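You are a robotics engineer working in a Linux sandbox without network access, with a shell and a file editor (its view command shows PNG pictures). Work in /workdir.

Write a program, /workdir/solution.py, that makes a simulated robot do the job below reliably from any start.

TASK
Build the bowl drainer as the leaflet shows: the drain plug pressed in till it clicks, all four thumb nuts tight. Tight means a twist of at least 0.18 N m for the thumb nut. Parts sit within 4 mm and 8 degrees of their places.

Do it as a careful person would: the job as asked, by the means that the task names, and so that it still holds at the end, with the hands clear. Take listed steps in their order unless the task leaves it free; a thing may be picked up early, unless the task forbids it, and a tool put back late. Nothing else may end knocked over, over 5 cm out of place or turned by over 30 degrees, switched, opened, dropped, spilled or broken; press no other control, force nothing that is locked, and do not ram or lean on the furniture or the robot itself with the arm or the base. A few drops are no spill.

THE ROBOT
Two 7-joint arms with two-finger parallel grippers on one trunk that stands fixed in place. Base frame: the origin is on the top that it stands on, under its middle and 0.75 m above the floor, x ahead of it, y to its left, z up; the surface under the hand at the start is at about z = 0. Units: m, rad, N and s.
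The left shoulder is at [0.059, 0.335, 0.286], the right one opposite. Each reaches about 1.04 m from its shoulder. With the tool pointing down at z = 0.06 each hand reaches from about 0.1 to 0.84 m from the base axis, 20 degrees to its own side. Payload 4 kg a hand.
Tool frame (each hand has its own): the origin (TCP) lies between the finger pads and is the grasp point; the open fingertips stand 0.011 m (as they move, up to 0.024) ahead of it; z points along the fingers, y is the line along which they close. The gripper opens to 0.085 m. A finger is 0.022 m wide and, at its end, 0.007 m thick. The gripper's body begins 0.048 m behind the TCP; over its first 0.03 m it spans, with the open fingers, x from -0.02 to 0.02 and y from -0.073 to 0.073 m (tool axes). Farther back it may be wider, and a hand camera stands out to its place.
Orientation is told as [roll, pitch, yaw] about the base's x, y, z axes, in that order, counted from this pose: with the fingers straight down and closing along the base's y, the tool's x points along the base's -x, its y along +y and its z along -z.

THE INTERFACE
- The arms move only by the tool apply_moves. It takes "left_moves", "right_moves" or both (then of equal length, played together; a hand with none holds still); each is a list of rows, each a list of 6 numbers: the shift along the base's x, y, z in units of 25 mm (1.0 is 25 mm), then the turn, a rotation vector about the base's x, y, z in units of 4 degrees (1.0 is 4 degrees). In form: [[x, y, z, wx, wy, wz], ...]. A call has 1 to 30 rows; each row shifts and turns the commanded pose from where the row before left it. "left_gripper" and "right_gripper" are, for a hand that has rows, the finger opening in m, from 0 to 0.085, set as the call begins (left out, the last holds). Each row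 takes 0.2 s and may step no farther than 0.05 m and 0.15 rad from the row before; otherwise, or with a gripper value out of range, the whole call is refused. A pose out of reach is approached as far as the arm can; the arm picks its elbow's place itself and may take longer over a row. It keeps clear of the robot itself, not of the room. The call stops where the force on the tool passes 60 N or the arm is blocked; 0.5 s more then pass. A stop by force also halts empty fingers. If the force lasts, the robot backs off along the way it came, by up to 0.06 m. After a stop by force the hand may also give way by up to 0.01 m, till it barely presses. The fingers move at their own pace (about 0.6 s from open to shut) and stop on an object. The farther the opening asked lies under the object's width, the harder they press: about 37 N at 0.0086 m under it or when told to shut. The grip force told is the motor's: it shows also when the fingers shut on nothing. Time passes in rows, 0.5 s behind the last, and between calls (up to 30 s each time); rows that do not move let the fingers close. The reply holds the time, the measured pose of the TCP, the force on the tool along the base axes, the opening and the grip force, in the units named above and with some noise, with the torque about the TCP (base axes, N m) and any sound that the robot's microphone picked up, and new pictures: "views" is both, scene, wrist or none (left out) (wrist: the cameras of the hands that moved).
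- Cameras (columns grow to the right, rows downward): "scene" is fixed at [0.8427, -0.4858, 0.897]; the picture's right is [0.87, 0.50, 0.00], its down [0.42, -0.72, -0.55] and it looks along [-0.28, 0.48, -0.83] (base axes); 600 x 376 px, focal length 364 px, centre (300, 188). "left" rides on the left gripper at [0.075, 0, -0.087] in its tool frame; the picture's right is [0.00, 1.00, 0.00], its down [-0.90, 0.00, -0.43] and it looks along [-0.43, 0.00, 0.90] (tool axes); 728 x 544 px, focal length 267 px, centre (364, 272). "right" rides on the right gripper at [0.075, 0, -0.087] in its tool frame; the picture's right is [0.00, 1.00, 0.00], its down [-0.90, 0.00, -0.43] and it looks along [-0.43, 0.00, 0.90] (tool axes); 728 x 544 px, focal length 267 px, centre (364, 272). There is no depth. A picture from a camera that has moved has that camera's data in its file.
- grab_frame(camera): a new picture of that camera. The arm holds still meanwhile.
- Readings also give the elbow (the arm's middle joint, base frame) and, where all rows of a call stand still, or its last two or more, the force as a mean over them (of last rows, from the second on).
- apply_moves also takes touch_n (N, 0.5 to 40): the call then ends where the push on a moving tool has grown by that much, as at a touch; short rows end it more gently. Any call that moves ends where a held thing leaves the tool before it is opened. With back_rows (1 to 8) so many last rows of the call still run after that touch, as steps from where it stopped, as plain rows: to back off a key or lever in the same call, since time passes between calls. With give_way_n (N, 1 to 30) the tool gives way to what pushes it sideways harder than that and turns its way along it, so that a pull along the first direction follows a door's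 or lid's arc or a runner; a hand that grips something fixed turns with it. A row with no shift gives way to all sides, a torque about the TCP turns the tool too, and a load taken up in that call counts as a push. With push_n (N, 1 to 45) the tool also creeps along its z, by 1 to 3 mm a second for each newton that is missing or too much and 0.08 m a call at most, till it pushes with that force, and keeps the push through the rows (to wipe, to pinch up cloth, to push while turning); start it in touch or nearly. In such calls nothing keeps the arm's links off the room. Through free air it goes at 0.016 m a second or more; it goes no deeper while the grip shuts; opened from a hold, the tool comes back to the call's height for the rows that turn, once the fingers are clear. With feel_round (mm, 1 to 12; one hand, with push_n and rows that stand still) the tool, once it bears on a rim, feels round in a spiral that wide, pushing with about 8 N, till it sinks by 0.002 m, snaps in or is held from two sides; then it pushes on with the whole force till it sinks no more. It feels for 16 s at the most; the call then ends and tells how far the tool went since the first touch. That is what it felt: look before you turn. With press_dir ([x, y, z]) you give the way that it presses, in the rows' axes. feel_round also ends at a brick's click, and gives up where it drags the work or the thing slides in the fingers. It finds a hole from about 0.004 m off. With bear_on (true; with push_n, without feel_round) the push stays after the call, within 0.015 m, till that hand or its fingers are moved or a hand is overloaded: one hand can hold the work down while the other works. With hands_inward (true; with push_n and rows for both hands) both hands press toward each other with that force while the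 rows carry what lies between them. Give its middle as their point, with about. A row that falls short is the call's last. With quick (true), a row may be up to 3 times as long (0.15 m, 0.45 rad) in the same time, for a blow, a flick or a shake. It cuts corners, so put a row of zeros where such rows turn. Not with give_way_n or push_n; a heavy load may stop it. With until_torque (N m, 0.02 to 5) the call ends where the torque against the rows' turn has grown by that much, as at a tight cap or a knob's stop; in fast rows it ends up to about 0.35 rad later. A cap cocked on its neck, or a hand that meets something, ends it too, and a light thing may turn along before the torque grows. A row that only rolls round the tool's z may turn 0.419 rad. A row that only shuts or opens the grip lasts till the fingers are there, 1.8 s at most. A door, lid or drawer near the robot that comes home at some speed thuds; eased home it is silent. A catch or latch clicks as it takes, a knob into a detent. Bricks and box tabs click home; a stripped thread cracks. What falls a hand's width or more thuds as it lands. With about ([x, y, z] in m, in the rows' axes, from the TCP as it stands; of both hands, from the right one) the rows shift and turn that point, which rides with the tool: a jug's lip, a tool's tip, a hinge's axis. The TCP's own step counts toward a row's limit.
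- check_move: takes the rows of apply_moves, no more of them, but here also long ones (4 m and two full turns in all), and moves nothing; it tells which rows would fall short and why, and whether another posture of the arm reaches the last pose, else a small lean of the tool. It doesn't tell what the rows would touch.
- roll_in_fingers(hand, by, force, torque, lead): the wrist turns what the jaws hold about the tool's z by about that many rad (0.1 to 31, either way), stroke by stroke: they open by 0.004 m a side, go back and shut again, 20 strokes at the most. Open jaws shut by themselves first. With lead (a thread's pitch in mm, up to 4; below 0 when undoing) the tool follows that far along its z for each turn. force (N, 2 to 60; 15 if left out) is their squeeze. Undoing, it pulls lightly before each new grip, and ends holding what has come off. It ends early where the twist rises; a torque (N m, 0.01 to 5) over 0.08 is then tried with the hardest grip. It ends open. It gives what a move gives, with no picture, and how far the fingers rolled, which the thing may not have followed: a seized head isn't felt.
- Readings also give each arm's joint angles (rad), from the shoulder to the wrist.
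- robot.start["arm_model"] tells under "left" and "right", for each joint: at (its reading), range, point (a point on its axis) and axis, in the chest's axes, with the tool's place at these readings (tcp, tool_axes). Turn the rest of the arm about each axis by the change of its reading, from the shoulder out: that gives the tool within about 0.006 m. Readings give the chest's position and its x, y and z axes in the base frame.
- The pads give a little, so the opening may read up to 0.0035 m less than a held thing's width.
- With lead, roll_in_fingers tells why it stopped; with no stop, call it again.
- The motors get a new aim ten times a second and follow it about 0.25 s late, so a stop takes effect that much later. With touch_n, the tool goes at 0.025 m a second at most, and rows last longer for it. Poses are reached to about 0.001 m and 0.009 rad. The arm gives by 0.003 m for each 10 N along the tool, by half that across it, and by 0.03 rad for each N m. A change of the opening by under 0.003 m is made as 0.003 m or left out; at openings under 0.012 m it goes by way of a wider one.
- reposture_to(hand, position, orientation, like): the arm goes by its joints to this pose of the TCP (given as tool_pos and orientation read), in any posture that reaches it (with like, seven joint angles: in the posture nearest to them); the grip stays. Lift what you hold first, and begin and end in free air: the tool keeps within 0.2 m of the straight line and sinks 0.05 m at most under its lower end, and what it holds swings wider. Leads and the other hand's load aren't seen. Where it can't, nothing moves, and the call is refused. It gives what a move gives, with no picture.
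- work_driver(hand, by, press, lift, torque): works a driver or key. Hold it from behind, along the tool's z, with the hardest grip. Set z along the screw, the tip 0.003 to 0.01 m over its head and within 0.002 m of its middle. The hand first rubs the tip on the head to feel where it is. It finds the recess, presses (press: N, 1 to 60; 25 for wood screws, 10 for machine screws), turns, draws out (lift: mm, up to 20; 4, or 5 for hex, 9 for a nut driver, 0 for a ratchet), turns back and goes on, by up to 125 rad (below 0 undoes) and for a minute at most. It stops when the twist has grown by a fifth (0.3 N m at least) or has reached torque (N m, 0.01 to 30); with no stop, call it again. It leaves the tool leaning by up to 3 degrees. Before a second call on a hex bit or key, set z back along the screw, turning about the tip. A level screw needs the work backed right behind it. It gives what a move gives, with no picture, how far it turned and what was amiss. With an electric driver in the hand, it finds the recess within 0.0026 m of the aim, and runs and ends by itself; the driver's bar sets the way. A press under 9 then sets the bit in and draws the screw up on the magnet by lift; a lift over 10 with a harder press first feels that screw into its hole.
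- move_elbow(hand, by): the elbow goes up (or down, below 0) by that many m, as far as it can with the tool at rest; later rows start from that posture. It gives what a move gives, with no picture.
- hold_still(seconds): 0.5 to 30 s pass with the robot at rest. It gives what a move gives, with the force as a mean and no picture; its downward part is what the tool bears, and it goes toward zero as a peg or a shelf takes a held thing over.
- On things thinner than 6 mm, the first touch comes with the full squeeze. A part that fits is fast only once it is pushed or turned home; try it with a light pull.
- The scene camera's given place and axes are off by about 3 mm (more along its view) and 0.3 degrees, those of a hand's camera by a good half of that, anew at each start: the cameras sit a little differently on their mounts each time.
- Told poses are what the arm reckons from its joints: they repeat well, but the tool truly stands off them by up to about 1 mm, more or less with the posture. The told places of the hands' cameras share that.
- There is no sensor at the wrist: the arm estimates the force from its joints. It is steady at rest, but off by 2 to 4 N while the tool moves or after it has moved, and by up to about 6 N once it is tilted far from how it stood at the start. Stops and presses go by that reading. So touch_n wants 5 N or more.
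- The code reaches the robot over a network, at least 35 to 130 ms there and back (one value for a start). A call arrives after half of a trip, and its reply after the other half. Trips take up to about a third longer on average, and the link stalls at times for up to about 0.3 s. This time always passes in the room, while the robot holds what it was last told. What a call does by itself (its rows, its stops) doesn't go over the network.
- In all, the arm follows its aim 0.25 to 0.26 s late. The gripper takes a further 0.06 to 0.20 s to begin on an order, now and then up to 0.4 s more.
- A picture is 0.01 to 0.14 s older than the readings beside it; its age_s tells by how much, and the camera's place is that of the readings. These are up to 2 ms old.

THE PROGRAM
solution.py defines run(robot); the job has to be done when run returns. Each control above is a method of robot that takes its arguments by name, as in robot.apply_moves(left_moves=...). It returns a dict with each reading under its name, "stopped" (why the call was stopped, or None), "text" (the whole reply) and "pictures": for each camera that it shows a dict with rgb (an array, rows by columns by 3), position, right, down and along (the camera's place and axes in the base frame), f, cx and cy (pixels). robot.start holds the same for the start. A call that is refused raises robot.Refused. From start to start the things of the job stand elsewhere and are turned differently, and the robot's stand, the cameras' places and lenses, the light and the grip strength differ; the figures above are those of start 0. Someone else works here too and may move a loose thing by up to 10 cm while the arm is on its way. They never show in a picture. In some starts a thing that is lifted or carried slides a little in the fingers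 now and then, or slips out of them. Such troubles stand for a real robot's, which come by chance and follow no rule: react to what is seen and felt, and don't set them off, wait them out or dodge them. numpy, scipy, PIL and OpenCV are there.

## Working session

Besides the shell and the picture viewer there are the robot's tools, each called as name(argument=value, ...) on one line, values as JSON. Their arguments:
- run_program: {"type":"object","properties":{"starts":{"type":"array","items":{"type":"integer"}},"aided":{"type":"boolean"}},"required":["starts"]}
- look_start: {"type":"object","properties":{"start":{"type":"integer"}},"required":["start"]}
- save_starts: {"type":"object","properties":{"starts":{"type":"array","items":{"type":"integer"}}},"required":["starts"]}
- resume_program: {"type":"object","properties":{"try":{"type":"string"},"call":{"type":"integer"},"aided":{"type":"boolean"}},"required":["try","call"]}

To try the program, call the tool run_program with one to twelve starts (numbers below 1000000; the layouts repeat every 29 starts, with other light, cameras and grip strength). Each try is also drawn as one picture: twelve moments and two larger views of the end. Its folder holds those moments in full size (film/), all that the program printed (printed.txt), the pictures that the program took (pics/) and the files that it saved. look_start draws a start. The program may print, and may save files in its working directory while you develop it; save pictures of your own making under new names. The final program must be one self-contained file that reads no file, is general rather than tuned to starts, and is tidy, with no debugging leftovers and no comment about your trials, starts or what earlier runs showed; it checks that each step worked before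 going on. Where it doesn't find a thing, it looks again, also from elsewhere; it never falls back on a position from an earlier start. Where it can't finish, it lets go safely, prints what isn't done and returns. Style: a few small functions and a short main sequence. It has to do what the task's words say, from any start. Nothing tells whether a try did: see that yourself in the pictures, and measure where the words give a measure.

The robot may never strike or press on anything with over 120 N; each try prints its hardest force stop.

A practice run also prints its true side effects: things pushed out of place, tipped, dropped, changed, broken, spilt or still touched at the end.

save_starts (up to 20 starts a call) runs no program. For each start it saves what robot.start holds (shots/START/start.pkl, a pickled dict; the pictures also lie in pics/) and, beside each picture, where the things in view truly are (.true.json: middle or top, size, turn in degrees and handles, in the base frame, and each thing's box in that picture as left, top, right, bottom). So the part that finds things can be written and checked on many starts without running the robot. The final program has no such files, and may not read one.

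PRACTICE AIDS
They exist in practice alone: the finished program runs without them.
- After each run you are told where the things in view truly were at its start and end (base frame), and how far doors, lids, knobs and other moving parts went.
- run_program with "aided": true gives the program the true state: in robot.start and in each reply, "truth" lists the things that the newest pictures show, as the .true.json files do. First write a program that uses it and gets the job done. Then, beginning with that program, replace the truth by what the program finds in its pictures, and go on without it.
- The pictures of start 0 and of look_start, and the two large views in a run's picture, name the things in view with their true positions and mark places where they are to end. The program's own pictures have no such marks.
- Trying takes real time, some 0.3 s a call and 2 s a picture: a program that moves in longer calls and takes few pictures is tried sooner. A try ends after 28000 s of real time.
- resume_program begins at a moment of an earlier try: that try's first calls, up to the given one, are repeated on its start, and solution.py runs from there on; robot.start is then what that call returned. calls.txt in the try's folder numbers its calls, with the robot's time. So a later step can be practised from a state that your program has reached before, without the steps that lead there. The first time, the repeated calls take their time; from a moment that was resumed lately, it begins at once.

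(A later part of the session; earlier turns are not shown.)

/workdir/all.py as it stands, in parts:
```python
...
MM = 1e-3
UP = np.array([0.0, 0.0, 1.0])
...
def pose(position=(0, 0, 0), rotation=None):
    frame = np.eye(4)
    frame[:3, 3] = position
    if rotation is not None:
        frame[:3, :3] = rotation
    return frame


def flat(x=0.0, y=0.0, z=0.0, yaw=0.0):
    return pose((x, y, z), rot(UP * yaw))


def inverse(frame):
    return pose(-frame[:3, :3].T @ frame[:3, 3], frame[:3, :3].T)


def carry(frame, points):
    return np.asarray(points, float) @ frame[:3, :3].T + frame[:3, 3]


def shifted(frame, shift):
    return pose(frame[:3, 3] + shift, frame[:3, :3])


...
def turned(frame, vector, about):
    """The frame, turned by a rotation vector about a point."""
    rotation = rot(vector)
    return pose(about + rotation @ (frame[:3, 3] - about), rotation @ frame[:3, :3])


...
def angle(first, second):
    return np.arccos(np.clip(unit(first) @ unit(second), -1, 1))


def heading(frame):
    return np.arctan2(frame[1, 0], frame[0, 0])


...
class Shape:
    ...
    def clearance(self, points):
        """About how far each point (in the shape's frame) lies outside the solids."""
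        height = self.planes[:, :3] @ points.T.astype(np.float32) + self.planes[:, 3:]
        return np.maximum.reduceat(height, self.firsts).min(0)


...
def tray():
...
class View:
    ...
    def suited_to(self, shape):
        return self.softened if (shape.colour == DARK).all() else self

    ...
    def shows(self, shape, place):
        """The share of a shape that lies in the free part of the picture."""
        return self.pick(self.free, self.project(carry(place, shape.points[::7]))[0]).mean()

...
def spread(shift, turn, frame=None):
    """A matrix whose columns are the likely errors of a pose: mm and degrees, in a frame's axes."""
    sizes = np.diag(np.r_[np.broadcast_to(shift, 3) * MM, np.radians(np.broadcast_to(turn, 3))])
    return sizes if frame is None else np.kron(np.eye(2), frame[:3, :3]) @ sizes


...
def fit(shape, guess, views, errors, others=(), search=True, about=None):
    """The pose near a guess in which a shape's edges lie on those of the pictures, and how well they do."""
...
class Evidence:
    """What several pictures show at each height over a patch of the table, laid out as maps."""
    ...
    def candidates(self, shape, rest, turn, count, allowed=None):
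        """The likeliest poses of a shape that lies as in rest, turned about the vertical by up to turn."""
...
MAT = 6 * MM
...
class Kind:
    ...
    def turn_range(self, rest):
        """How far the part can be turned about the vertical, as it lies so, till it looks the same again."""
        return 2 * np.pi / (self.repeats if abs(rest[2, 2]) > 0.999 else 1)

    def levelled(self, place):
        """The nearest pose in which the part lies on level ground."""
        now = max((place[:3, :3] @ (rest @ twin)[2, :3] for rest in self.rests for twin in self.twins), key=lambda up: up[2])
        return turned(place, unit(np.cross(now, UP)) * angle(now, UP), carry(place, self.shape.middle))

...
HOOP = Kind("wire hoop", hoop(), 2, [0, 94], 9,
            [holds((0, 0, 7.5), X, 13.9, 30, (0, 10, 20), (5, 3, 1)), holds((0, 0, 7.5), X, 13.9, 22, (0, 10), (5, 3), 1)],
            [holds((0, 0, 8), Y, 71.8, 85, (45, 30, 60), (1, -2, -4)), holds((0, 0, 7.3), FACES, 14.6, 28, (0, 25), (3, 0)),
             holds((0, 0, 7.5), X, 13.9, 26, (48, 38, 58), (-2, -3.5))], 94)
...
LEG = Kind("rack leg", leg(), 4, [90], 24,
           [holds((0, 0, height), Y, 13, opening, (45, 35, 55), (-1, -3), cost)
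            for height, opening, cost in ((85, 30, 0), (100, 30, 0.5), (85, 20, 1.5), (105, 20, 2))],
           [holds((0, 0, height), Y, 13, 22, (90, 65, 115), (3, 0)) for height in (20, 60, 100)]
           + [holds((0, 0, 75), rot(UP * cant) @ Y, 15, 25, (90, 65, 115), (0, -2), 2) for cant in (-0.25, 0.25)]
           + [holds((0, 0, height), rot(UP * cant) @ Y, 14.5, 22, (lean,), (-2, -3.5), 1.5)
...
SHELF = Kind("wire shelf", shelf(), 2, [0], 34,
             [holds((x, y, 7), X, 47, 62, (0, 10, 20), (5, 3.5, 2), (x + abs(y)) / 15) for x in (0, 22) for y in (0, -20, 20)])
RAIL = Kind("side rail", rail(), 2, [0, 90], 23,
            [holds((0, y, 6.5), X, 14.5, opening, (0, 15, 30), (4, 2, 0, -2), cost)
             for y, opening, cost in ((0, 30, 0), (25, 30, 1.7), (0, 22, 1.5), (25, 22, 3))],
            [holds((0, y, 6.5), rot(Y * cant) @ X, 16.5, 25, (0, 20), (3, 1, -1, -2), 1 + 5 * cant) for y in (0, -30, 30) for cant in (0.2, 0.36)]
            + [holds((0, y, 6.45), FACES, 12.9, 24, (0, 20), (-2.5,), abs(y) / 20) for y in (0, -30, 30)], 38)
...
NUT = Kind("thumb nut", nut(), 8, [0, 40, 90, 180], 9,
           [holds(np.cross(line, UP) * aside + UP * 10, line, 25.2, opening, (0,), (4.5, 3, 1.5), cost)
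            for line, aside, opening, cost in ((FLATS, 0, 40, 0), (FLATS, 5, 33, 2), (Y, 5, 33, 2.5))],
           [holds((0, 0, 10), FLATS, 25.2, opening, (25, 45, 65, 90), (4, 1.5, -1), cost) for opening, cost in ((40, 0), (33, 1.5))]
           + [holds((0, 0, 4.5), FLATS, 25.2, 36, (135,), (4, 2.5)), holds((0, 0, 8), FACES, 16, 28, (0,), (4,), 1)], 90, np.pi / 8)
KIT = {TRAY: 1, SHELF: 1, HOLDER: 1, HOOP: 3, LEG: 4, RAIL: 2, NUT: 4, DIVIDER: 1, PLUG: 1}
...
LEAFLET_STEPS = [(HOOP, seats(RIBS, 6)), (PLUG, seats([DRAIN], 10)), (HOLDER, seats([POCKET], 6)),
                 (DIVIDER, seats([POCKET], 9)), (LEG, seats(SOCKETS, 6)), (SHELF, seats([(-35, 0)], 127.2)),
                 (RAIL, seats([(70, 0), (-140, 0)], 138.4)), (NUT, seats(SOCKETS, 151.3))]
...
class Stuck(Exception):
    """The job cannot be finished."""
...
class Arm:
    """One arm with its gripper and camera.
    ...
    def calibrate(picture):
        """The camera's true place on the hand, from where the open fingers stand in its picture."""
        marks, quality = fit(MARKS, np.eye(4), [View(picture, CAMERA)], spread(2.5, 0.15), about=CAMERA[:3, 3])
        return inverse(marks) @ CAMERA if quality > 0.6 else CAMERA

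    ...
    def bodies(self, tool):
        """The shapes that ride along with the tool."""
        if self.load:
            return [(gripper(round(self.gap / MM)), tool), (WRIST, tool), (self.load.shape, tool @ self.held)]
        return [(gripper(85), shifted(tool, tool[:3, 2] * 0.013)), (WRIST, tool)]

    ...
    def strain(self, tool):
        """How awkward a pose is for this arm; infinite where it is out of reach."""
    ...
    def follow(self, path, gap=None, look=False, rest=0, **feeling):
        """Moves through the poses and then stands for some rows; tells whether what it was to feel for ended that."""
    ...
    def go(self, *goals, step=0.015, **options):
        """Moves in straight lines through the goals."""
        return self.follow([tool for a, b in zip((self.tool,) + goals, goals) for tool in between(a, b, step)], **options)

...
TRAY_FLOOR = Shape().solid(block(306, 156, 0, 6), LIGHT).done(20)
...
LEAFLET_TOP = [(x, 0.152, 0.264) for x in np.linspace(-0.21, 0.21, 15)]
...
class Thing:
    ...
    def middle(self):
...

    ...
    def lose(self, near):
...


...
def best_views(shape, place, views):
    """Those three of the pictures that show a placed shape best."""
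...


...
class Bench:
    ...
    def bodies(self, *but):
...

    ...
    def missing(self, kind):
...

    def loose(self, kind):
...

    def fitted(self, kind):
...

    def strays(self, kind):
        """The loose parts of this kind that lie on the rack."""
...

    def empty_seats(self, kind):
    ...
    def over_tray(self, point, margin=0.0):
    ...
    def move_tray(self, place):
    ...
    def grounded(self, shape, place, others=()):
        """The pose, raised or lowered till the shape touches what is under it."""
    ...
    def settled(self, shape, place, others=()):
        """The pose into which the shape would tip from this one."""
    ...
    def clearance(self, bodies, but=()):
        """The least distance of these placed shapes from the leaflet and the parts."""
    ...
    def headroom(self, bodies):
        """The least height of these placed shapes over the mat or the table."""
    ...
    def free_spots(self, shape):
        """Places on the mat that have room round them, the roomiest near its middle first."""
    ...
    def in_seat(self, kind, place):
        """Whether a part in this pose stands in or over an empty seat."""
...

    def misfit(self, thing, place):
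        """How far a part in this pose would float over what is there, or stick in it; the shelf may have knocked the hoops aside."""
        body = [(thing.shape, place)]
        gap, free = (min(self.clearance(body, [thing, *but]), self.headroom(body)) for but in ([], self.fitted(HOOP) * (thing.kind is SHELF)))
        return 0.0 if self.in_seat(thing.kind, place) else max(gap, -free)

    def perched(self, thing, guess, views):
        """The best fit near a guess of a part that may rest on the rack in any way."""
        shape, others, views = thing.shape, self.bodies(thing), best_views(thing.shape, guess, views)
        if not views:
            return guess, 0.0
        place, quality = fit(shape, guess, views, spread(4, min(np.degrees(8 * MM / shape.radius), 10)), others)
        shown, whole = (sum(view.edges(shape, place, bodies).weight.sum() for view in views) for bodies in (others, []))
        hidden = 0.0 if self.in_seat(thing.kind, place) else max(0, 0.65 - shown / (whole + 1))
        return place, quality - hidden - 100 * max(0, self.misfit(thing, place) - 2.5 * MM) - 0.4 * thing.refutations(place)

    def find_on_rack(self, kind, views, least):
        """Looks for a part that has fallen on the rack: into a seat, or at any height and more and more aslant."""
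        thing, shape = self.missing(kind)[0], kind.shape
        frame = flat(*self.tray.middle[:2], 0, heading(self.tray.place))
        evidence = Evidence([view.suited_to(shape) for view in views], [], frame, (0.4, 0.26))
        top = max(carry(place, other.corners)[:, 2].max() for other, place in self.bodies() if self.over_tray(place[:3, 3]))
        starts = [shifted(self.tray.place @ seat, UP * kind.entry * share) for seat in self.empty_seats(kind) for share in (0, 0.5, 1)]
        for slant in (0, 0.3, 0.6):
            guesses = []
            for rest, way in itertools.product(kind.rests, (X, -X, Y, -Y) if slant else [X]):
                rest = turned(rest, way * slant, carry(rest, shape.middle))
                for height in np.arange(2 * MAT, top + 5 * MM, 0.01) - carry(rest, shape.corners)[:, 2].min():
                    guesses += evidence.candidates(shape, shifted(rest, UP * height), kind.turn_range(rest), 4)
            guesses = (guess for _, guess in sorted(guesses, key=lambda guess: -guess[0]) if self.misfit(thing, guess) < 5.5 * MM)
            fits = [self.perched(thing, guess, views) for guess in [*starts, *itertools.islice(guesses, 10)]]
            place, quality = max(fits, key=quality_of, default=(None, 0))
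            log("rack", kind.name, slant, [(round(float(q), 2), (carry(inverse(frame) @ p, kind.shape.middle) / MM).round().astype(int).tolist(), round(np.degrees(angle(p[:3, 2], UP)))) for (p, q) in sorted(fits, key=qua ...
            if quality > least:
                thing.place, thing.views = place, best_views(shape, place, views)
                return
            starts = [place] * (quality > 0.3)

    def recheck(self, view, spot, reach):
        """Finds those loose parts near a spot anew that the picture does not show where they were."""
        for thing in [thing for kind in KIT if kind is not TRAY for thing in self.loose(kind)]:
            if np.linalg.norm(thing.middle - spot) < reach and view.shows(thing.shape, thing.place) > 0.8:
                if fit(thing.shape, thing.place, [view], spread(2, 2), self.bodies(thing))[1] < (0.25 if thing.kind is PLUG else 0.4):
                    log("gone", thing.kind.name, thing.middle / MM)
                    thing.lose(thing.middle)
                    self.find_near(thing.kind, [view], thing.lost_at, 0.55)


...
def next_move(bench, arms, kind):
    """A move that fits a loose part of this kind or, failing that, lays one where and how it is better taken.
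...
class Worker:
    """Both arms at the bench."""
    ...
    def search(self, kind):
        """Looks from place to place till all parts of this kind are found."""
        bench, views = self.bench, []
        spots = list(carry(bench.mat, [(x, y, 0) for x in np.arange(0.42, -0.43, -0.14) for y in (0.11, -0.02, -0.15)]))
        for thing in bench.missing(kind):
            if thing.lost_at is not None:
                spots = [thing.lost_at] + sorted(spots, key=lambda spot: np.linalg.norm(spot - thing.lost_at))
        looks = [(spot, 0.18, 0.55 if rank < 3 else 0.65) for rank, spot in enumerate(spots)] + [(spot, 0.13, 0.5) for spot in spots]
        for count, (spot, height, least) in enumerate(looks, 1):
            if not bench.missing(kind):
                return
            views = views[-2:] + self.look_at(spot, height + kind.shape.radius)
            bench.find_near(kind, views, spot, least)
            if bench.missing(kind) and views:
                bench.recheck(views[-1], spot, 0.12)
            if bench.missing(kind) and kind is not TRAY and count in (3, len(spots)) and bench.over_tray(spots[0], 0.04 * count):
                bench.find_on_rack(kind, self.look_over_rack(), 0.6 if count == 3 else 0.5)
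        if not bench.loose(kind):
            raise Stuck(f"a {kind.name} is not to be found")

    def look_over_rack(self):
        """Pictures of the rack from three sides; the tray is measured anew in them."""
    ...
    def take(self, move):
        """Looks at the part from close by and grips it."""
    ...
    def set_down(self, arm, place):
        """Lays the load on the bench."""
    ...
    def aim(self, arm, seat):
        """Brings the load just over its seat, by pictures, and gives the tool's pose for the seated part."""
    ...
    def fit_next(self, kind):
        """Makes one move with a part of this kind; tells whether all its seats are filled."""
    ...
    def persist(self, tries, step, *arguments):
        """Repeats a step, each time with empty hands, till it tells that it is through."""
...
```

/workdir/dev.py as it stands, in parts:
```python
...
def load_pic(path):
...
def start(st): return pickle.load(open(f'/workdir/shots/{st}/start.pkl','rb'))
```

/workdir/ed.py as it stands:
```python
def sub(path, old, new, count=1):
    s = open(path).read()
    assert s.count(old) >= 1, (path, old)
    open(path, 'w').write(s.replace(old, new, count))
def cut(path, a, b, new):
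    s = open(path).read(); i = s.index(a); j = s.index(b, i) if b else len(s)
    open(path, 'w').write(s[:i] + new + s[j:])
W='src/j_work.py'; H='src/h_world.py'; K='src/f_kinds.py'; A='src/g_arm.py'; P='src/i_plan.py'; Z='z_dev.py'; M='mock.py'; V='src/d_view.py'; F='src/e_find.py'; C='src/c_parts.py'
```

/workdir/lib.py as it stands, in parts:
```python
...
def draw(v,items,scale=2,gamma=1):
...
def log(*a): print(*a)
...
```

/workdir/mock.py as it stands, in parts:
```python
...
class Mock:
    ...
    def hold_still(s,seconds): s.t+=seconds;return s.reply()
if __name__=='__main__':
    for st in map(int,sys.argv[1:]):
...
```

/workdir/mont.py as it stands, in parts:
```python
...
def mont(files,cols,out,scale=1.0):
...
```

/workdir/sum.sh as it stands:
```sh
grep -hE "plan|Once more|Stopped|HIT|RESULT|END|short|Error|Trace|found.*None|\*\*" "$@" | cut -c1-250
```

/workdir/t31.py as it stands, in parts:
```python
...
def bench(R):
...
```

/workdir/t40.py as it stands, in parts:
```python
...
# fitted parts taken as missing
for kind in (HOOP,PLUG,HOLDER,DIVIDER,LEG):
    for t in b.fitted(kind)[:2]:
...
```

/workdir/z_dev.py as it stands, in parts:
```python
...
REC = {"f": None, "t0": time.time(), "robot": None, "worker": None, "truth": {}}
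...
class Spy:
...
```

```bash
cd /workdir; python3 - <<'E'
from ed import *
sub(H,'starts = [place] * (quality > 0.3)','starts = [place] if quality > 0.3 else []')
E
sed -i 's/for kind in (HOOP,PLUG,HOLDER,DIVIDER,LEG):/for kind in (LEG,):/' t40.py; python3 t40.py; sh sum.sh v/rk2.txt | tail -n +9;  grep "rack\b" v/rk2.txt | grep -v "rack leg"
```

```text
rack wire shelf 0 [(0.66, [-27, 2, 37], 4), (0.56, [-48, 6, 36], 4), (0.55, [-48, 6, 36], 4), (0.55, [-48, 6, 36], 4)]
tray 0.5494028138586939
0.640808859309536 2.1184024588541885 0.12853989822513187
0.665655947524615 0.5447457083157787 0.009763692473197975
0.3122007635412537 3.135043188159547 0.026492110914331235
rack rack leg 0 [(0.58, [70, 63, 89], 1), (0.53, [70, 64, 92], 1), (0.45, [71, 64, 104], 1), (0.25, [8, 59, 50], 87)]
rack rack leg 0.3 [(0.58, [70, 64, 89], 0), (0.17, [-75, -54, 37], 93), (0.12, [-92, -51, 37], 91), (0.11, [-55, -58, 38], 96)]
rack rack leg 0.6 [(0.57, [70, 63, 89], 1), (0.36, [-88, -77, 22], 97), (0.36, [-51, -69, 49], 89), (0.32, [-67, 69, 124], 92)]
== rack leg 40 None
rack rack leg 0 [(0.68, [70, -64, 89], 0), (0.62, [70, -64, 104], 0), (0.54, [70, -64, 111], 0), (0.3, [50, 60, 167], 91)]
== rack leg 5 [ 0.3 -0.1  0.3]
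rack side rail 0 [(0.46, [-63, 84, 92], 107), (0.35, [-8, 63, 39], 96), (0.28, [-36, 67, 42], 94), (0.26, [66, 3, 179], 13)]
rack side rail 0.3 [(0.36, [-55, -58, 41], 69), (0.32, [-66, 84, 93], 109), (0.28, [-11, -67, 40], 73), (0.23, [-37, 69, 40], 107)]
rack side rail 0.6 [(0.45, [26, 107, 23], 27), (0.44, [37, 107, 23], 27), (0.33, [-56, -58, 40], 66), (0.3, [127, 74, 106], 92)]
== absent side rail 60 False
rack thumb nut 0 [(0.2, [-31, -15, 92], 101), (0.13, [-25, 17, 95], 89), (0.1, [67, 63, 173], 6), (0.05, [70, 64, 170], 32)]
rack thumb nut 0.3 [(0.0, [3, 89, 23], 75), (0.0, [17, 87, 32], 75), (0.0, [7, 87, 31], 75), (0.0, [7, 89, 22], 77)]
rack thumb nut 0.6 [(0.3, [143, 68, 28], 95), (0.19, [-30, 16, 93], 100), (0.12, [13, 16, 35], 94), (0.0, [8, 89, 22], 77)]
== absent thumb nut 31 False
   plan rack leg 1.99 left 
   plan rack leg 3.46 left 
   plan wire shelf 1.4 right 
** fell on rack wire shelf [-89.6 -10.   24. ] 0.9885817194971116
Once more, as the wire shelf slipped out of the fingers.
Traceback (most recent call last):
TypeError: can't multiply sequence by non-int of type 'numpy.bool'
END real 171 in calls 42 calls 175 pics 56
Traceback (most recent call last):
TypeError: can't multiply sequence by non-int of type 'numpy.bool'
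** fell on rack wire shelf [-89.6 -10.   24. ] 0.9885817194971116
   rack wire shelf 0 [(0.56, [-89, -10, 35], 9), (0.46, [-88, -10, 37], 8), (0.36, [-90, 6, 36], 9), (0.34, [-67, -9, 32], 9)]
  File "/workdir/all.py", line 1297, in find_on_rack
  File "/workdir/all.py", line 1297, in find_on_rack
```

```bash
cd /workdir; python3 - <<'E'
from ed import *
cut(H,'    def find_on_rack(','    def recheck(','''    def find_on_rack(self, kind, views):
        """Looks for a part that has fallen on the rack: into a seat, or at any height and more and more aslant."""
        thing, shape = self.missing(kind)[0], kind.shape
        frame = flat(*self.tray.middle[:2], 0, heading(self.tray.place))
        evidence = Evidence([view.suited_to(shape) for view in views], [], frame, (0.4, 0.26))
        top = max(carry(place, other.corners)[:, 2].max() for other, place in self.bodies() if self.over_tray(place[:3, 3]))
        fits = [self.perched(thing, shifted(self.tray.place @ seat, UP * kind.entry * share), views)
                for seat in self.empty_seats(kind) for share in (0, 0.5, 1)]
        for slant in (0, 0.3, 0.6):
            guesses = []
            for rest, way in itertools.product(kind.rests, (X, -X, Y, -Y) if slant else [X]):
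                rest = turned(rest, way * slant, carry(rest, shape.middle))
                for height in np.arange(2 * MAT, top + 5 * MM, 0.01) - carry(rest, shape.corners)[:, 2].min():
                    guesses += evidence.candidates(shape, shifted(rest, UP * height), kind.turn_range(rest), 4)
            guesses = (guess for _, guess in sorted(guesses, key=lambda guess: -guess[0]) if self.misfit(thing, guess) < 5.5 * MM)
            fits += [self.perched(thing, guess, views) for guess in itertools.islice(guesses, 10)]
            place, quality = max(fits, key=quality_of)
            log("rack", kind.name, slant, [(round(float(q), 2), (carry(inverse(frame) @ p, kind.shape.middle) / MM).round().astype(int).tolist(), round(np.degrees(angle(p[:3, 2], UP)))) for (p, q) in sorted(fits, key=quality_of)[::-1][:4]])
            if quality > 0.62:
                break
        if quality > 0.5:
            thing.place, thing.views = place, best_views(shape, place, views)

''')
sub(W,'self.look_over_rack(), 0.6 if count == 3 else 0.5)','self.look_over_rack())')
E
cat > mkres.py <<'E'
from lib import *
run='015_start31351'
mat,leaf,ps=pickle.load(open('b31351.pkl','rb'))
L=lambda a: None if a is None else np.round(a,7).tolist()
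mounts={s:L(Arm.calibrate(load_pic(f'/workdir/runs/{run}/pics/000_{s}.png'))) for s in('left','right')}
model=json.loads(json.dumps(start(2)['arm_model'],default=lambda a:a.tolist()))
open('z_res.py','w').write('\nSTATE=%r\nMOUNTS=%r\nMODEL=%r\n'%((L(mat),L(leaf),[(L(p),L(s)) for p,s in ps]),mounts,model)+open('z_res0.py').read())
E
cat > z_res0.py <<'E'
LIMIT = 2300
def fall(w, kind, aside, turn=0):
    print("===== fall", kind.name, aside, "real %.0f" % (time.time() - REC["t0"]), "call", w.robot.n)
    w.search(kind)
    move = next_move(w.bench, w.arms, kind); w.take(move); arm = move.arm
    if move.seat is None:
        w.set_down(arm, move.goal); move.thing.place = w.bench.grounded(kind.shape, kind.levelled(move.thing.place)); return False
    seat = inverse(w.bench.tray.place) @ move.goal
    w.aim(arm, seat)
    if any(aside):
        inward = w.bench.tray.place[:3, :3] @ (np.array(aside) * MM * [-np.sign(seat[0, 3] + 0.035) or 1, -np.sign(seat[1, 3]) or 1, 1])
        arm.go(shifted(arm.tool, UP * inward[2]), turned(shifted(arm.tool, inward), UP * turn, arm.tool[:3, 3]))
    thing, arm.load = arm.load, None
    arm.follow([], gap=arm.grip + 0.02, rest=4)
    thing.lose(arm.tool[:3, 3]); arm.drops.append(thing.lost_at)
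    return True
def pick_out(w, kind):
    print("===== pick out", kind.name, "real %.0f" % (time.time() - REC["t0"]), "call", w.robot.n)
    w.search(kind)
    if not w.bench.strays(kind): print("DEV not on rack"); return True
    move = next_move(w.bench, w.arms, kind); w.take(move)
    spot = w.bench.free_spots(kind.shape)[:8]
    place = min((flat(*s[:2], 0, yaw) @ kind.levelled(move.start)[[0, 1, 2, 3]] * 1 for s in spot[:1] for yaw in [0]), key=lambda p: 0)
    place = w.bench.grounded(kind.shape, pose(np.r_[spot[0][:2], 0], kind.levelled(move.start)[:3, :3]))
    place = min((shifted(place, np.r_[s[:2] - spot[0][:2], 0]) for s in spot), key=lambda p: move.arm.strain(p @ move.hold.tool))
    w.set_down(move.arm, place); move.thing.place = w.bench.grounded(kind.shape, kind.levelled(move.thing.place))
    return True
def _run(robot):
    if type(robot.r).__name__ == "Mock":
        m = robot.r; w = Worker(robot); b = w.bench; b.mat, b.leaflet = m.B.mat, m.B.leaflet
        for kind, places in LEAFLET_STEPS[:5]:
            for t, s in zip([t for t in m.B.things if t.kind is kind], places): t.seat = s
        m.B.move_tray(m.B.tray.place)
        for t, u in zip(b.things, m.B.things): t.place, t.seat = u.place, u.seat
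    else:
        print(sorted(robot.start))
        robot.start = dict(robot.start); robot.start.setdefault("arm_model", MODEL); robot.start["pictures"] = {"left": None, "right": None}
        Arm.calibrate = staticmethod(lambda picture: None)
        w = Worker(robot); b = w.bench; b.mat, b.leaflet = np.array(STATE[0]), np.array(STATE[1])
        for arm in w.arms: arm.mount = np.array(MOUNTS[arm.side])
        for t, (p, s) in zip(b.things, STATE[2]): t.place, t.seat = np.array(p), s and np.array(s)
        b.things[1].lose(w.arms[1].tool[:3, 3]); w.arms[1].drops.append(b.things[1].lost_at)
    for arm in w.arms: arm.ledge = carry(b.leaflet, LEAFLET_TOP)
    def attempt(*steps):
        try:
            for step in steps: w.persist(*step)
            print("DEV DONE")
        except Stuck as e:
            print("DEV STUCK", e)
            for t in b.things[:]:
                if t.place is None or t.seat is None and t is not b.tray and b.over_tray(t.middle): b.things.remove(t)
        except SystemError: raise
        except Exception: print(traceback.format_exc())
    def fit_one(kind):
        n = len(b.fitted(kind)); w.fit_next(kind); return len(b.fitted(kind)) > n
    attempt((13, w.fit_next, SHELF))
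    if b.fitted(SHELF):
        attempt((3, fall, w, RAIL, (25, 5, 15), 0.15), (5, fit_one, RAIL))
        attempt((3, fall, w, RAIL, (0, 0, 0)), (5, fit_one, RAIL))
        attempt((3, fall, w, NUT, (0, 0, 0)), (3, pick_out, w, NUT))
        attempt((3, fall, w, NUT, (30, 20, 8)), (3, pick_out, w, NUT))
    w.persist(3, w.park)
_search = Worker.search
def search(w, kind):
    n = w.robot.n; la = w.look_at
    def look(*a):
        if w.robot.n > n + 40: raise Stuck('DEV long search')
        return la(*a)
    w.look_at = look
    try: _search(w, kind)
    finally: del w.look_at
Worker.search = search
E
python3 mkres.py; (X=z_res.py T=rack,shelf python3 mock.py 2 > v/rk2.txt 2>&1 &); X=z_res.py T=rack,shelf timeout 280 python3 mock.py 11 > v/rk11.txt 2>&1; for f in v/rk2.txt v/rk11.txt; do grep -E "=====|DEV|plan|Once more|Stopped|HIT|RESULT|END|short|Error|Trace|\*\*|rack |inspect|relocate" $f | cut -c1-200; done
```

```text
(no output)
```

```bash
cd /workdir; ps aux | grep mock | head; wc -l v/rk2.txt v/rk11.txt; for f in v/rk2.txt v/rk11.txt; do grep -E "=====|DEV|plan|Once more|Stopped|HIT|RESULT|END|short|Error|Trace|\*\*|rack |inspect|relocate" $f | cut -c1-200; done
```

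```text
agent    11137  0.0  0.0   4320  2608 ?        S    06:31   0:00 grep mock
0 v/rk2.txt
0 v/rk11.txt
0 total
```

```bash
cd /workdir; X=z_res.py T=rack,shelf timeout 100 python3 -u mock.py 11 > v/rk11.txt 2>&1; for f in v/rk2.txt v/rk11.txt; do grep -E "=====|DEV|plan|Once more|Stopped|HIT|RESULT|END|short|Error|Trace|\*\*|rack |inspect|relocate" $f | cut -c1-200; echo; done
```

```text
===== wire shelf real 0 call 0
   plan wire shelf 1.26 right 
   relocate wire shelf q0.88 d[0.1 0.  0. ] r[ 0.  0. -0.] err [0.1 0.  0. ] tilt 0/0
** fell on rack wire shelf [-121.4   30.1   20.4] 0.9939160595006973
Once more, as the wire shelf slipped out of the fingers.
===== wire shelf real 6 call 9
   rack wire shelf 0 [(0.34, [-80, 16, 29], 6), (0.12, [-33, 0, 142], 3), (0.11, [43, -6, 172], 4), (0.1, [-42, 0, 157], 4)]
   rack wire shelf 0.3 [(0.34, [-80, 16, 29], 6), (0.12, [-33, 0, 142], 3), (0.11, [43, -6, 172], 4), (0.1, [-42, 0, 157], 4)]
   rack wire shelf 0.6 [(0.34, [-80, 16, 29], 6), (0.17, [52, 2, 142], 41), (0.14, [18, -19, 145], 38), (0.14, [-16, 6, 110], 40)]
DEV STUCK DEV long search
END real 311 in calls 13 calls 55 pics 21
RESULT 2 sim 130 real 311 unseated ['wire shelf', 'wire hoop', 'side rail', 'side rail', 'thumb nut', 'thumb nut', 'thumb nut', 'thumb nut'] hits Counter()

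===== wire shelf real 0 call 0
   plan wire shelf 1.26 right 
   relocate wire shelf q0.86 d[-0.   0.1  0. ] r[-0.  0. -0.] err [-0.   0.1  0. ] tilt 0/0
** fell on rack wire shelf [-47.    0.2  23.9] 0.9942526197928836
Once more, as the wire shelf slipped out of the fingers.
===== wire shelf real 4 call 12
   rack wire shelf 0 [(0.51, [-47, 0, 35], 6), (0.11, [44, -6, 168], 1), (0.1, [33, 20, 145], 5), (0.1, [-37, 0, 150], 4)]
```

```bash
cd /workdir; python3 - <<'E'
from ed import *
sub(H,'''[], frame, (0.4, 0.26))
        top''','''[], frame, np.array([0.32, 0.17]) + 2 * shape.radius,
                            (3 if shape.radius > 0.07 else 2) * MM)
        top''')
E
cat > t41.py <<'E'
import sys;sys.argv=sys.argv[:1]+sys.argv[1:]
import mock,lib
from mock import *
def setup(st,upto):
    m=Mock(st);spy=lib.Spy(m);w=Worker(spy);b=w.bench;b.mat,b.leaflet=m.B.mat,m.B.leaflet
    for kind,places in LEAFLET_STEPS[:upto]:
        for t,s in zip([t for t in m.B.things if t.kind is kind],places): t.seat=s
    m.B.move_tray(m.B.tray.place)
    for t,u in zip(b.things,m.B.things): t.place,t.seat=u.place,u.seat
    for arm in w.arms: arm.ledge=carry(b.leaflet,LEAFLET_TOP)
    return m,w,b
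if __name__=='__main__':
  import io,contextlib
  for st in map(int,sys.argv[2:]):
    kind=[k for k in KIT if sys.argv[1] in k.name][-1];upto=[k for k,_ in LEAFLET_STEPS].index(kind)
    m,w,b=setup(st,upto);th=m.B.loose(kind)[0];t=b.things[m.B.things.index(th)];rng=m.rng;th.place=None
    for k in range(400):
        P=m.B.tray.place@flat(rng.uniform(-.15,.15)*(.4 if kind is SHELF else 1)-.03*(kind is SHELF),rng.uniform(-.08,.08)*(.5 if kind is SHELF else 1),-.006,rng.normal()*(.25 if kind in(SHELF,RAIL) else 3))@kind.rests[rng.integers(len(kind.rests))]
        G=m.B.settled(th.shape,P,[(TRAY_FLOOR,m.B.tray.place)]+[x for x in m.B.bodies() if not(kind is SHELF and x[0] in (HOOP.shape,LEG.shape))])
        if m.B.clearance([(th.shape,G)],m.B.fitted(HOOP)*(kind is SHELF))>-.0015 and m.B.over_tray(carry(G,th.shape.middle)): break
    th.place=G;t.lose(th.middle)
    with contextlib.redirect_stdout(io.StringIO()): views=w.look_over_rack()
    t0=time.time();print('TRUE',st,k,(carry(inverse(b.tray.place),th.middle)/MM+[0,0,6]).round(),round(np.degrees(angle(G[:3,2],UP))),'q',round(fit(t.shape,G,best_views(t.shape,G,views),spread(1,1),b.bodies(t))[1],2),round(b.perched(t,G,views)[1],2),'misfit %.1f'%(b.misfit(t,G)/MM))
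    b.find_on_rack(kind,views);print('==>',round(time.time()-t0),None if t.place is None else ((t.middle-th.middle)/MM).round(1),flush=True)
    if t.place is not None:
        t0=time.time()
        try: mv=next_move(b,w.arms,kind)
        except Trouble as e: print('   ',e)
        print('   plan time',round(time.time()-t0))
E
(timeout 200 python3 -u t41.py rail 1 2 3 4 5 6 > v/o1.txt 2>&1 &); timeout 200 python3 -u t41.py shelf 1 2 3 4 5 6 2>&1 | cut -c1-200; cut -c1-200 v/o1.txt
```

```text
TRUE 1 0 [-63.  16.  37.] 6 q 0.52 0.52 misfit 0.8
   rack wire shelf 0 [(0.52, [-63, 16, 37], 6), (0.16, [-31, 23, 72], 2), (0.14, [-6, -43, 140], 8), (0.1, [24, -74, 96], 4)]
   rack wire shelf 0.3 [(0.52, [-63, 16, 37], 6), (0.47, [-63, 16, 37], 6), (0.17, [-21, 11, 87], 15), (0.16, [-31, 23, 72], 2)]
   rack wire shelf 0.6 [(0.52, [-63, 16, 37], 6), (0.47, [-63, 16, 37], 6), (0.17, [15, -72, 146], 38), (0.17, [-21, 11, 87], 15)]
==> 53 [-0.  -0.1  0.1]
   plan wire shelf 4.58 right relay
   plan time 2
TRUE 2 4 [-82.  -3.  34.] 7 q 0.55 0.55 misfit 0.7
   rack wire shelf 0 [(0.15, [15, -22, 136], 2), (0.14, [40, -76, 96], 1), (0.12, [-4, -14, 162], 1), (0.1, [-26, -11, 143], 2)]
   rack wire shelf 0.3 [(0.15, [60, -122, 78], 14), (0.15, [15, -22, 136], 2), (0.14, [-64, 39, 150], 17), (0.14, [40, -76, 96], 1)]
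   rack wire shelf 0.6 [(0.15, [60, -122, 78], 14), (0.15, [15, -22, 136], 2), (0.14, [-64, 39, 150], 17), (0.14, [40, -76, 96], 1)]
==> 54 None
TRUE 3 1 [-43. -15.  27.] 0 q 0.57 0.56 misfit 0.3
   rack wire shelf 0 [(0.57, [-43, -15, 27], 0), (0.56, [-43, -15, 27], 0), (0.14, [-34, 0, 136], 5), (0.13, [80, -77, 98], 4)]
   rack wire shelf 0.3 [(0.57, [-43, -15, 27], 0), (0.56, [-43, -15, 27], 0), (0.15, [78, -29, 122], 20), (0.14, [78, -7, 117], 17)]
   rack wire shelf 0.6 [(0.57, [-43, -15, 27], 0), (0.56, [-43, -15, 27], 0), (0.16, [19, 4, 130], 38), (0.15, [78, -29, 122], 20)]
==> 54 [-0.1  0.1 -0.2]
TRUE 1 0 [-83.  32. 151.] 90 q 0.64 0.64 misfit 0.3
   rack side rail 0 [(0.35, [-46, -59, 153], 85), (0.34, [-33, -59, 152], 85), (0.34, [-25, -59, 152], 85), (0.25, [-71, -64, 140], 91)]
   rack side rail 0.3 [(0.35, [-46, -59, 153], 85), (0.34, [-33, -59, 152], 85), (0.34, [-25, -59, 152], 85), (0.31, [-76, -67, 137], 75)]
   rack side rail 0.6 [(0.61, [-51, -66, 140], 58), (0.46, [-4, -66, 140], 123), (0.37, [-63, -66, 140], 58), (0.35, [-46, -59, 153], 85)]
==> 41 [ 97.3  32.2 -11.1]
    no way to take the side rail to its place
   plan time 22
TRUE 2 0 [-88. -27. 150.] 90 q 0.72 0.72 misfit 0.5
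   rack side rail 0 [(0.72, [-88, -27, 151], 90), (0.38, [-3, -65, 138], 94), (0.37, [-157, 41, 37], 81), (0.36, [-159, 10, 36], 92)]
==> 6 [-0.1 -0.   0. ]
   plan side rail 7.8 right relay
   plan time 4
TRUE 3 0 [ 45. -72. 150.] 10 q 0.8 0.8 misfit 0.8
   rack side rail 0 [(0.52, [-54, -64, 139], 100), (0.42, [151, -3, 40], 91), (0.41, [150, -4, 52], 90), (0.39, [-156, -5, 42], 81)]
   rack side rail 0.3 [(0.52, [-54, -64, 139], 100), (0.43, [43, -74, 148], 95), (0.42, [151, -3, 40], 91), (0.41, [150, -4, 52], 90)]
   rack side rail 0.6 [(0.52, [-54, -64, 139], 100), (0.43, [43, -74, 148], 95), (0.42, [151, -3, 40], 91), (0.41, [150, -4, 52], 90)]
==> 40 [ 64.4 -75.6 -11.5]
   plan side rail 7.26 right relay
   plan time 21
TRUE 4 1 [-139.  -77.  159.] 118 q 0.78 0.82 misfit 1.1
   rack side rail 0 [(0.42, [-4, -58, 158], 97), (0.41, [5, -64, 138], 1), (0.4, [150, -4, 52], 90), (0.38, [152, 13, 29], 92)]
   rack side rail 0.3 [(0.43, [-22, -65, 139], 107), (0.42, [-4, -58, 158], 97), (0.41, [5, -64, 138], 1), (0.4, [150, -4, 52], 90)]
   rack side rail 0.6 [(0.6, [-4, -65, 140], 62), (0.56, [-11, -65, 140], 118), (0.47, [148, -15, 76], 93), (0.43, [-22, -65, 139], 107)]
==> 41 [-103.1   86.9  -19. ]
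```

```bash
cd /workdir; python3 - <<'E'
from ed import *
sub(H,'''        evidence = Evidence([view.suited_to(shape) for view in views], [], frame, np.array([0.32, 0.17]) + 2 * shape.radius,
                            (3 if shape.radius > 0.07 else 2) * MM)
''','''        size, cell = np.array([0.32, 0.17]) + 2 * shape.radius, (3 if shape.radius > 0.07 else 2) * MM
        evidence = Evidence([view.suited_to(shape) for view in views], self.bodies(), frame, size, cell)
''')
cut(H,'    def misfit(self, thing, place):','    def perched(','''    def misfit(self, thing, place):
        """How far a part in this pose would float over what is there, or stick in it; the shelf may have knocked the hoops aside."""
        body, but = [(thing.shape, place)], [thing] + self.fitted(HOOP) * (thing.kind is SHELF)
        cores = carry(place, [corners.mean(0) for _, corners, _ in thing.shape.solids])
        inside = -min(other.clearance(carry(inverse(where), cores)).min() for other, where in self.bodies(*but))
        over, above = self.headroom(body), self.clearance(body, [thing])
        return 0.0 if self.in_seat(thing.kind, place) else max(min(over, above), -over, -self.clearance(body, but), 1.5 * inside)

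''')
sub(H,'''        if quality > 0.5:
            thing.place, thing.views = place, best_views(shape, place, views)
''','''        if quality > (0.4 if kind is SHELF else 0.5):
            thing.place, thing.views = place, best_views(shape, place, views)
''')
sub(H,'self.misfit(thing, guess) < 5.5 * MM','self.misfit(thing, guess) < 6 * MM')
E
(timeout 150 python3 -u t41.py rail 1 3 4 5 6 7 8 > v/o1.txt 2>&1 &); timeout 150 python3 -u t41.py shelf 2 4 5 6 2>&1 | cut -c1-200; cut -c1-200 v/o1.txt
```

```text
TRUE 2 4 [-82.  -3.  34.] 7 q 0.55 0.55 misfit 0.7
   rack wire shelf 0 [(0.55, [-82, -3, 34], 7), (0.33, [-82, -3, 39], 5), (0.18, [-6, -18, 148], 6), (0.13, [22, -49, 130], 5)]
   rack wire shelf 0.3 [(0.55, [-82, -3, 34], 7), (0.47, [-82, -3, 34], 7), (0.33, [-82, -3, 39], 5), (0.18, [-6, -18, 148], 6)]
   rack wire shelf 0.6 [(0.55, [-82, -3, 34], 7), (0.47, [-82, -3, 34], 7), (0.33, [-82, -3, 39], 5), (0.2, [16, -70, 148], 38)]
==> 46 [-0.  -0.   0.2]
   plan wire shelf 6.5 right relay
   plan time 3
TRUE 4 1 [ 19. -37.  60.] 23 q 0.59 0.59 misfit 0.4
   rack wire shelf 0 [(0.18, [-44, -20, 41], 3), (0.17, [-41, -31, 52], 5), (0.15, [19, 36, 117], 1), (0.14, [-34, -1, 134], 5)]
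   rack wire shelf 0.3 [(0.18, [-44, -20, 41], 3), (0.17, [-41, -31, 52], 5), (0.15, [19, 36, 117], 1), (0.14, [35, -7, 118], 15)]
   rack wire shelf 0.6 [(0.18, [-44, -20, 41], 3), (0.17, [-41, -31, 52], 5), (0.15, [-3, 4, 119], 40), (0.15, [19, 36, 117], 1)]
==> 39 None
TRUE 5 1 [-43.  24.  39.] 2 q 0.48 0.48 misfit 0.4
   rack wire shelf 0 [(0.48, [-43, 25, 39], 2), (0.27, [-42, 41, 39], 2), (0.15, [-39, 25, 67], 8), (0.14, [-34, 0, 142], 1)]
   rack wire shelf 0.3 [(0.48, [-43, 25, 39], 2), (0.27, [-42, 41, 39], 2), (0.15, [-39, 25, 67], 8), (0.14, [-34, 0, 142], 1)]
   rack wire shelf 0.6 [(0.48, [-43, 25, 39], 2), (0.27, [-42, 41, 39], 2), (0.15, [-39, 25, 67], 8), (0.14, [-34, 0, 142], 1)]
==> 40 [-0.1 -0.1 -0.1]
   plan wire shelf 5.1 right relay
   plan time 1
TRUE 6 2 [ -3. -24.  59.] 18 q 0.59 0.59 misfit 0.8
TRUE 1 0 [-83.  32. 151.] 90 q 0.64 0.64 misfit 0.3
   rack side rail 0 [(0.34, [21, -55, 161], 11), (0.3, [6, -53, 164], 5), (0.18, [-127, 10, 157], 1), (0.16, [15, -51, 174], 93)]
   rack side rail 0.3 [(0.34, [21, -55, 161], 11), (0.3, [6, -53, 164], 5), (0.26, [-8, 83, 126], 89), (0.24, [-1, 58, 107], 97)]
   rack side rail 0.6 [(0.36, [-18, 88, 104], 80), (0.34, [21, -55, 161], 11), (0.3, [6, -53, 164], 5), (0.26, [-8, 83, 126], 89)]
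==> 37 None
TRUE 3 0 [ 45. -72. 150.] 10 q 0.8 0.8 misfit 0.8
   rack side rail 0 [(0.36, [-71, 19, 138], 90), (0.35, [97, 52, 123], 102), (0.28, [-42, 14, 75], 87), (0.22, [99, 64, 89], 98)]
   rack side rail 0.3 [(0.8, [45, -72, 150], 10), (0.43, [43, -74, 148], 95), (0.43, [43, -74, 148], 85), (0.36, [-71, 19, 138], 90)]
==> 21 [ 0.  -0.   0.1]
   plan side rail 1.76 right 
   plan time 1
TRUE 4 1 [-139.  -77.  159.] 118 q 0.78 0.82 misfit 1.1
   rack side rail 0 [(0.24, [-5, 52, 125], 94), (0.22, [-76, -2, 42], 88), (0.17, [81, 33, 155], 104), (0.15, [72, 9, 170], 6)]
   rack side rail 0.3 [(0.24, [-5, 52, 125], 94), (0.22, [-76, -2, 42], 88), (0.17, [81, 33, 155], 104), (0.17, [-62, 71, 71], 95)]
   rack side rail 0.6 [(0.25, [-147, -82, 143], 96), (0.24, [-5, 52, 125], 94), (0.22, [-76, -2, 42], 88), (0.21, [165, 88, 89], 83)]
==> 33 None
TRUE 5 1 [ 92. -17.  35.] 6 q 0.67 0.61 misfit 0.5
   rack side rail 0 [(0.26, [69, -2, 154], 7), (0.2, [148, 50, 118], 82), (0.18, [152, 93, 27], 89), (0.18, [148, 56, 105], 82)]
   rack side rail 0.3 [(0.26, [69, -2, 154], 7), (0.22, [-152, 87, 34], 115), (0.2, [148, 50, 118], 82), (0.2, [120, 51, 115], 101)]
   rack side rail 0.6 [(0.51, [-15, 73, 181], 100), (0.45, [-14, 75, 171], 100), (0.29, [-51, 87, 99], 91), (0.29, [-51, 87, 99], 89)]
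==> 32 [ -90.6 -106.4  145.7]
   plan side rail 9.35 right relay
   plan time 4
TRUE 6 0 [ 11.  30. 150.] 2 q 0.76 0.76 misfit 0.3
```

```bash
cd /workdir; cat > t42.py <<'E'
from t41 import *
import io,contextlib
def case(name,st):
    kind=[k for k in KIT if name in k.name][-1];upto=[k for k,_ in LEAFLET_STEPS].index(kind)
    m,w,b=setup(st,upto);th=m.B.loose(kind)[0];t=b.things[m.B.things.index(th)];rng=m.rng;th.place=None
    for k in range(400):
        P=m.B.tray.place@flat(rng.uniform(-.15,.15)*(.4 if kind is SHELF else 1)-.03*(kind is SHELF),rng.uniform(-.08,.08)*(.5 if kind is SHELF else 1),-.006,rng.normal()*(.25 if kind in(SHELF,RAIL) else 3))@kind.rests[rng.integers(len(kind.rests))]
        G=m.B.settled(th.shape,P,[(TRAY_FLOOR,m.B.tray.place)]+[x for x in m.B.bodies() if not(kind is SHELF and x[0] in (HOOP.shape,LEG.shape))])
        if m.B.clearance([(th.shape,G)],m.B.fitted(HOOP)*(kind is SHELF))>-.0015 and m.B.over_tray(carry(G,th.shape.middle)): break
    th.place=G;t.lose(th.middle)
    with contextlib.redirect_stdout(io.StringIO()): views=w.look_over_rack()
    return kind,b,t,G,views
if __name__=='__main__':
  ims=[]
  for name,st in (('rail',1),('rail',4),('rail',5),('shelf',4)):
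    kind,b,t,G,views=case(name,st);shape=kind.shape
    print(name,st,[(carry(inverse(b.tray.place),v.frame[:3,3])/MM).round().tolist() for v in views],[round(v.shows(shape,G),2) for v in views])
    ims+=[cv2.resize(draw(v,[(shape,G)],1),(546,408)) for v in views]
    frame=flat(*b.tray.middle[:2],0,heading(b.tray.place));size=np.array([0.32, 0.17]) + 2 * shape.radius
    mid=carry(G,shape.middle)
    for known in (b.bodies(),[]):
      for vs in [views]+[[v] for v in views]:
        ev=Evidence(vs,known,frame,size,3*MM);out=[]
        for dz in (0,.004,.008):
            rest=shifted(G,-mid*[1,1,0]+UP*dz);c=ev.candidates(shape,rest,2*np.pi,30)
            r=[(k,round(s,2)) for k,(s,g) in enumerate(c) if np.linalg.norm(carry(g,shape.middle)-mid)<.018][:1]
            out.append((r,round(c[0][0],2)))
        print('  ',len(known),len(vs),out)
  mont(ims,3,'v/a.png')
E
python3 t42.py | sed 's/np.float64//g'
```

```text
rail 1 [[-77.0, -21.0, 247.0], [33.0, 49.0, 268.0], [133.0, -21.0, 264.0]] [(0.64), (0.89), (0.47)]
   17 3 [([(18, (0.47))], (0.61)), ([(25, (0.45))], (0.61)), ([(21, (0.48))], (0.62))]
   17 1 [([], (0.64)), ([], (0.64)), ([(16, (0.27))], (0.65))]
   17 1 [([(7, (0.43))], (0.56)), ([], (0.57)), ([], (0.59))]
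   17 1 [([], (0.64)), ([], (0.64)), ([], (0.64))]
   0 3 [([(9, (0.59))], (0.71)), ([(22, (0.52))], (0.72)), ([], (0.66))]
   0 1 [([], (0.66)), ([], (0.64)), ([], (0.65))]
   0 1 [([(4, (0.6))], (0.64)), ([], (0.63)), ([], (0.64))]
   0 1 [([], (0.69)), ([], (0.7)), ([], (0.69))]
rail 4 [[-73.0, -30.0, 256.0], [37.0, 40.0, 268.0], [137.0, -30.0, 265.0]] [(0.77), (0.28), (0.0)]
   17 3 [([(12, (0.42))], (0.47)), ([], (0.48)), ([(28, (0.39))], (0.46))]
   17 1 [([(2, (0.42))], (0.48)), ([(24, (0.3))], (0.47)), ([], (0.46))]
   17 1 [([], (0.42)), ([], (0.44)), ([], (0.43))]
   17 1 [([], (0.48)), ([], (0.5)), ([], (0.48))]
   0 3 [([], (0.54)), ([], (0.55)), ([], (0.56))]
   0 1 [([], (0.54)), ([], (0.56)), ([], (0.55))]
   0 1 [([], (0.52)), ([], (0.51)), ([], (0.54))]
   0 1 [([], (0.56)), ([], (0.54)), ([], (0.56))]
rail 5 [[-77.0, -21.0, 247.0], [33.0, 49.0, 268.0], [67.0, -21.0, 247.0]] [(0.0), (1.0), (1.0)]
   17 3 [([(8, (0.41))], (0.48)), ([(18, (0.37))], (0.48)), ([(19, (0.37))], (0.47))]
   17 1 [([], (0.42)), ([], (0.38)), ([], (0.38))]
   17 1 [([(6, (0.35))], (0.41)), ([(8, (0.36))], (0.41)), ([], (0.42))]
   17 1 [([(5, (0.35))], (0.47)), ([(5, (0.32))], (0.48)), ([(5, (0.34))], (0.48))]
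   0 3 [([(2, (0.52))], (0.55)), ([(0, (0.53))], (0.53)), ([(2, (0.5))], (0.51))]
   0 1 [([], (0.56)), ([], (0.56)), ([], (0.54))]
   0 1 [([(0, (0.57))], (0.57)), ([(0, (0.61))], (0.61)), ([(2, (0.51))], (0.55))]
   0 1 [([(8, (0.48))], (0.53)), ([(10, (0.48))], (0.53)), ([], (0.54))]
shelf 4 [[-73.0, -30.0, 247.0], [37.0, 40.0, 247.0], [137.0, -30.0, 247.0]] [(0.41), (0.98), (0.96)]
   17 3 [([(0, (0.48))], (0.48)), ([(0, (0.45))], (0.45)), ([(4, (0.41))], (0.42))]
   17 1 [([], (0.34)), ([], (0.34)), ([], (0.35))]
   17 1 [([(14, (0.34))], (0.36)), ([(3, (0.36))], (0.37)), ([(29, (0.29))], (0.36))]
   17 1 [([(11, (0.31))], (0.33)), ([(8, (0.32))], (0.35)), ([(11, (0.32))], (0.35))]
   0 3 [([(0, (0.49))], (0.49)), ([(2, (0.48))], (0.48)), ([(2, (0.46))], (0.49))]
   0 1 [([], (0.42)), ([], (0.41)), ([], (0.43))]
   0 1 [([(2, (0.46))], (0.47)), ([(1, (0.46))], (0.47)), ([(8, (0.44))], (0.48))]
   0 1 [([(0, (0.46))], (0.46)), ([(2, (0.46))], (0.47)), ([(0, (0.46))], (0.46))]
```

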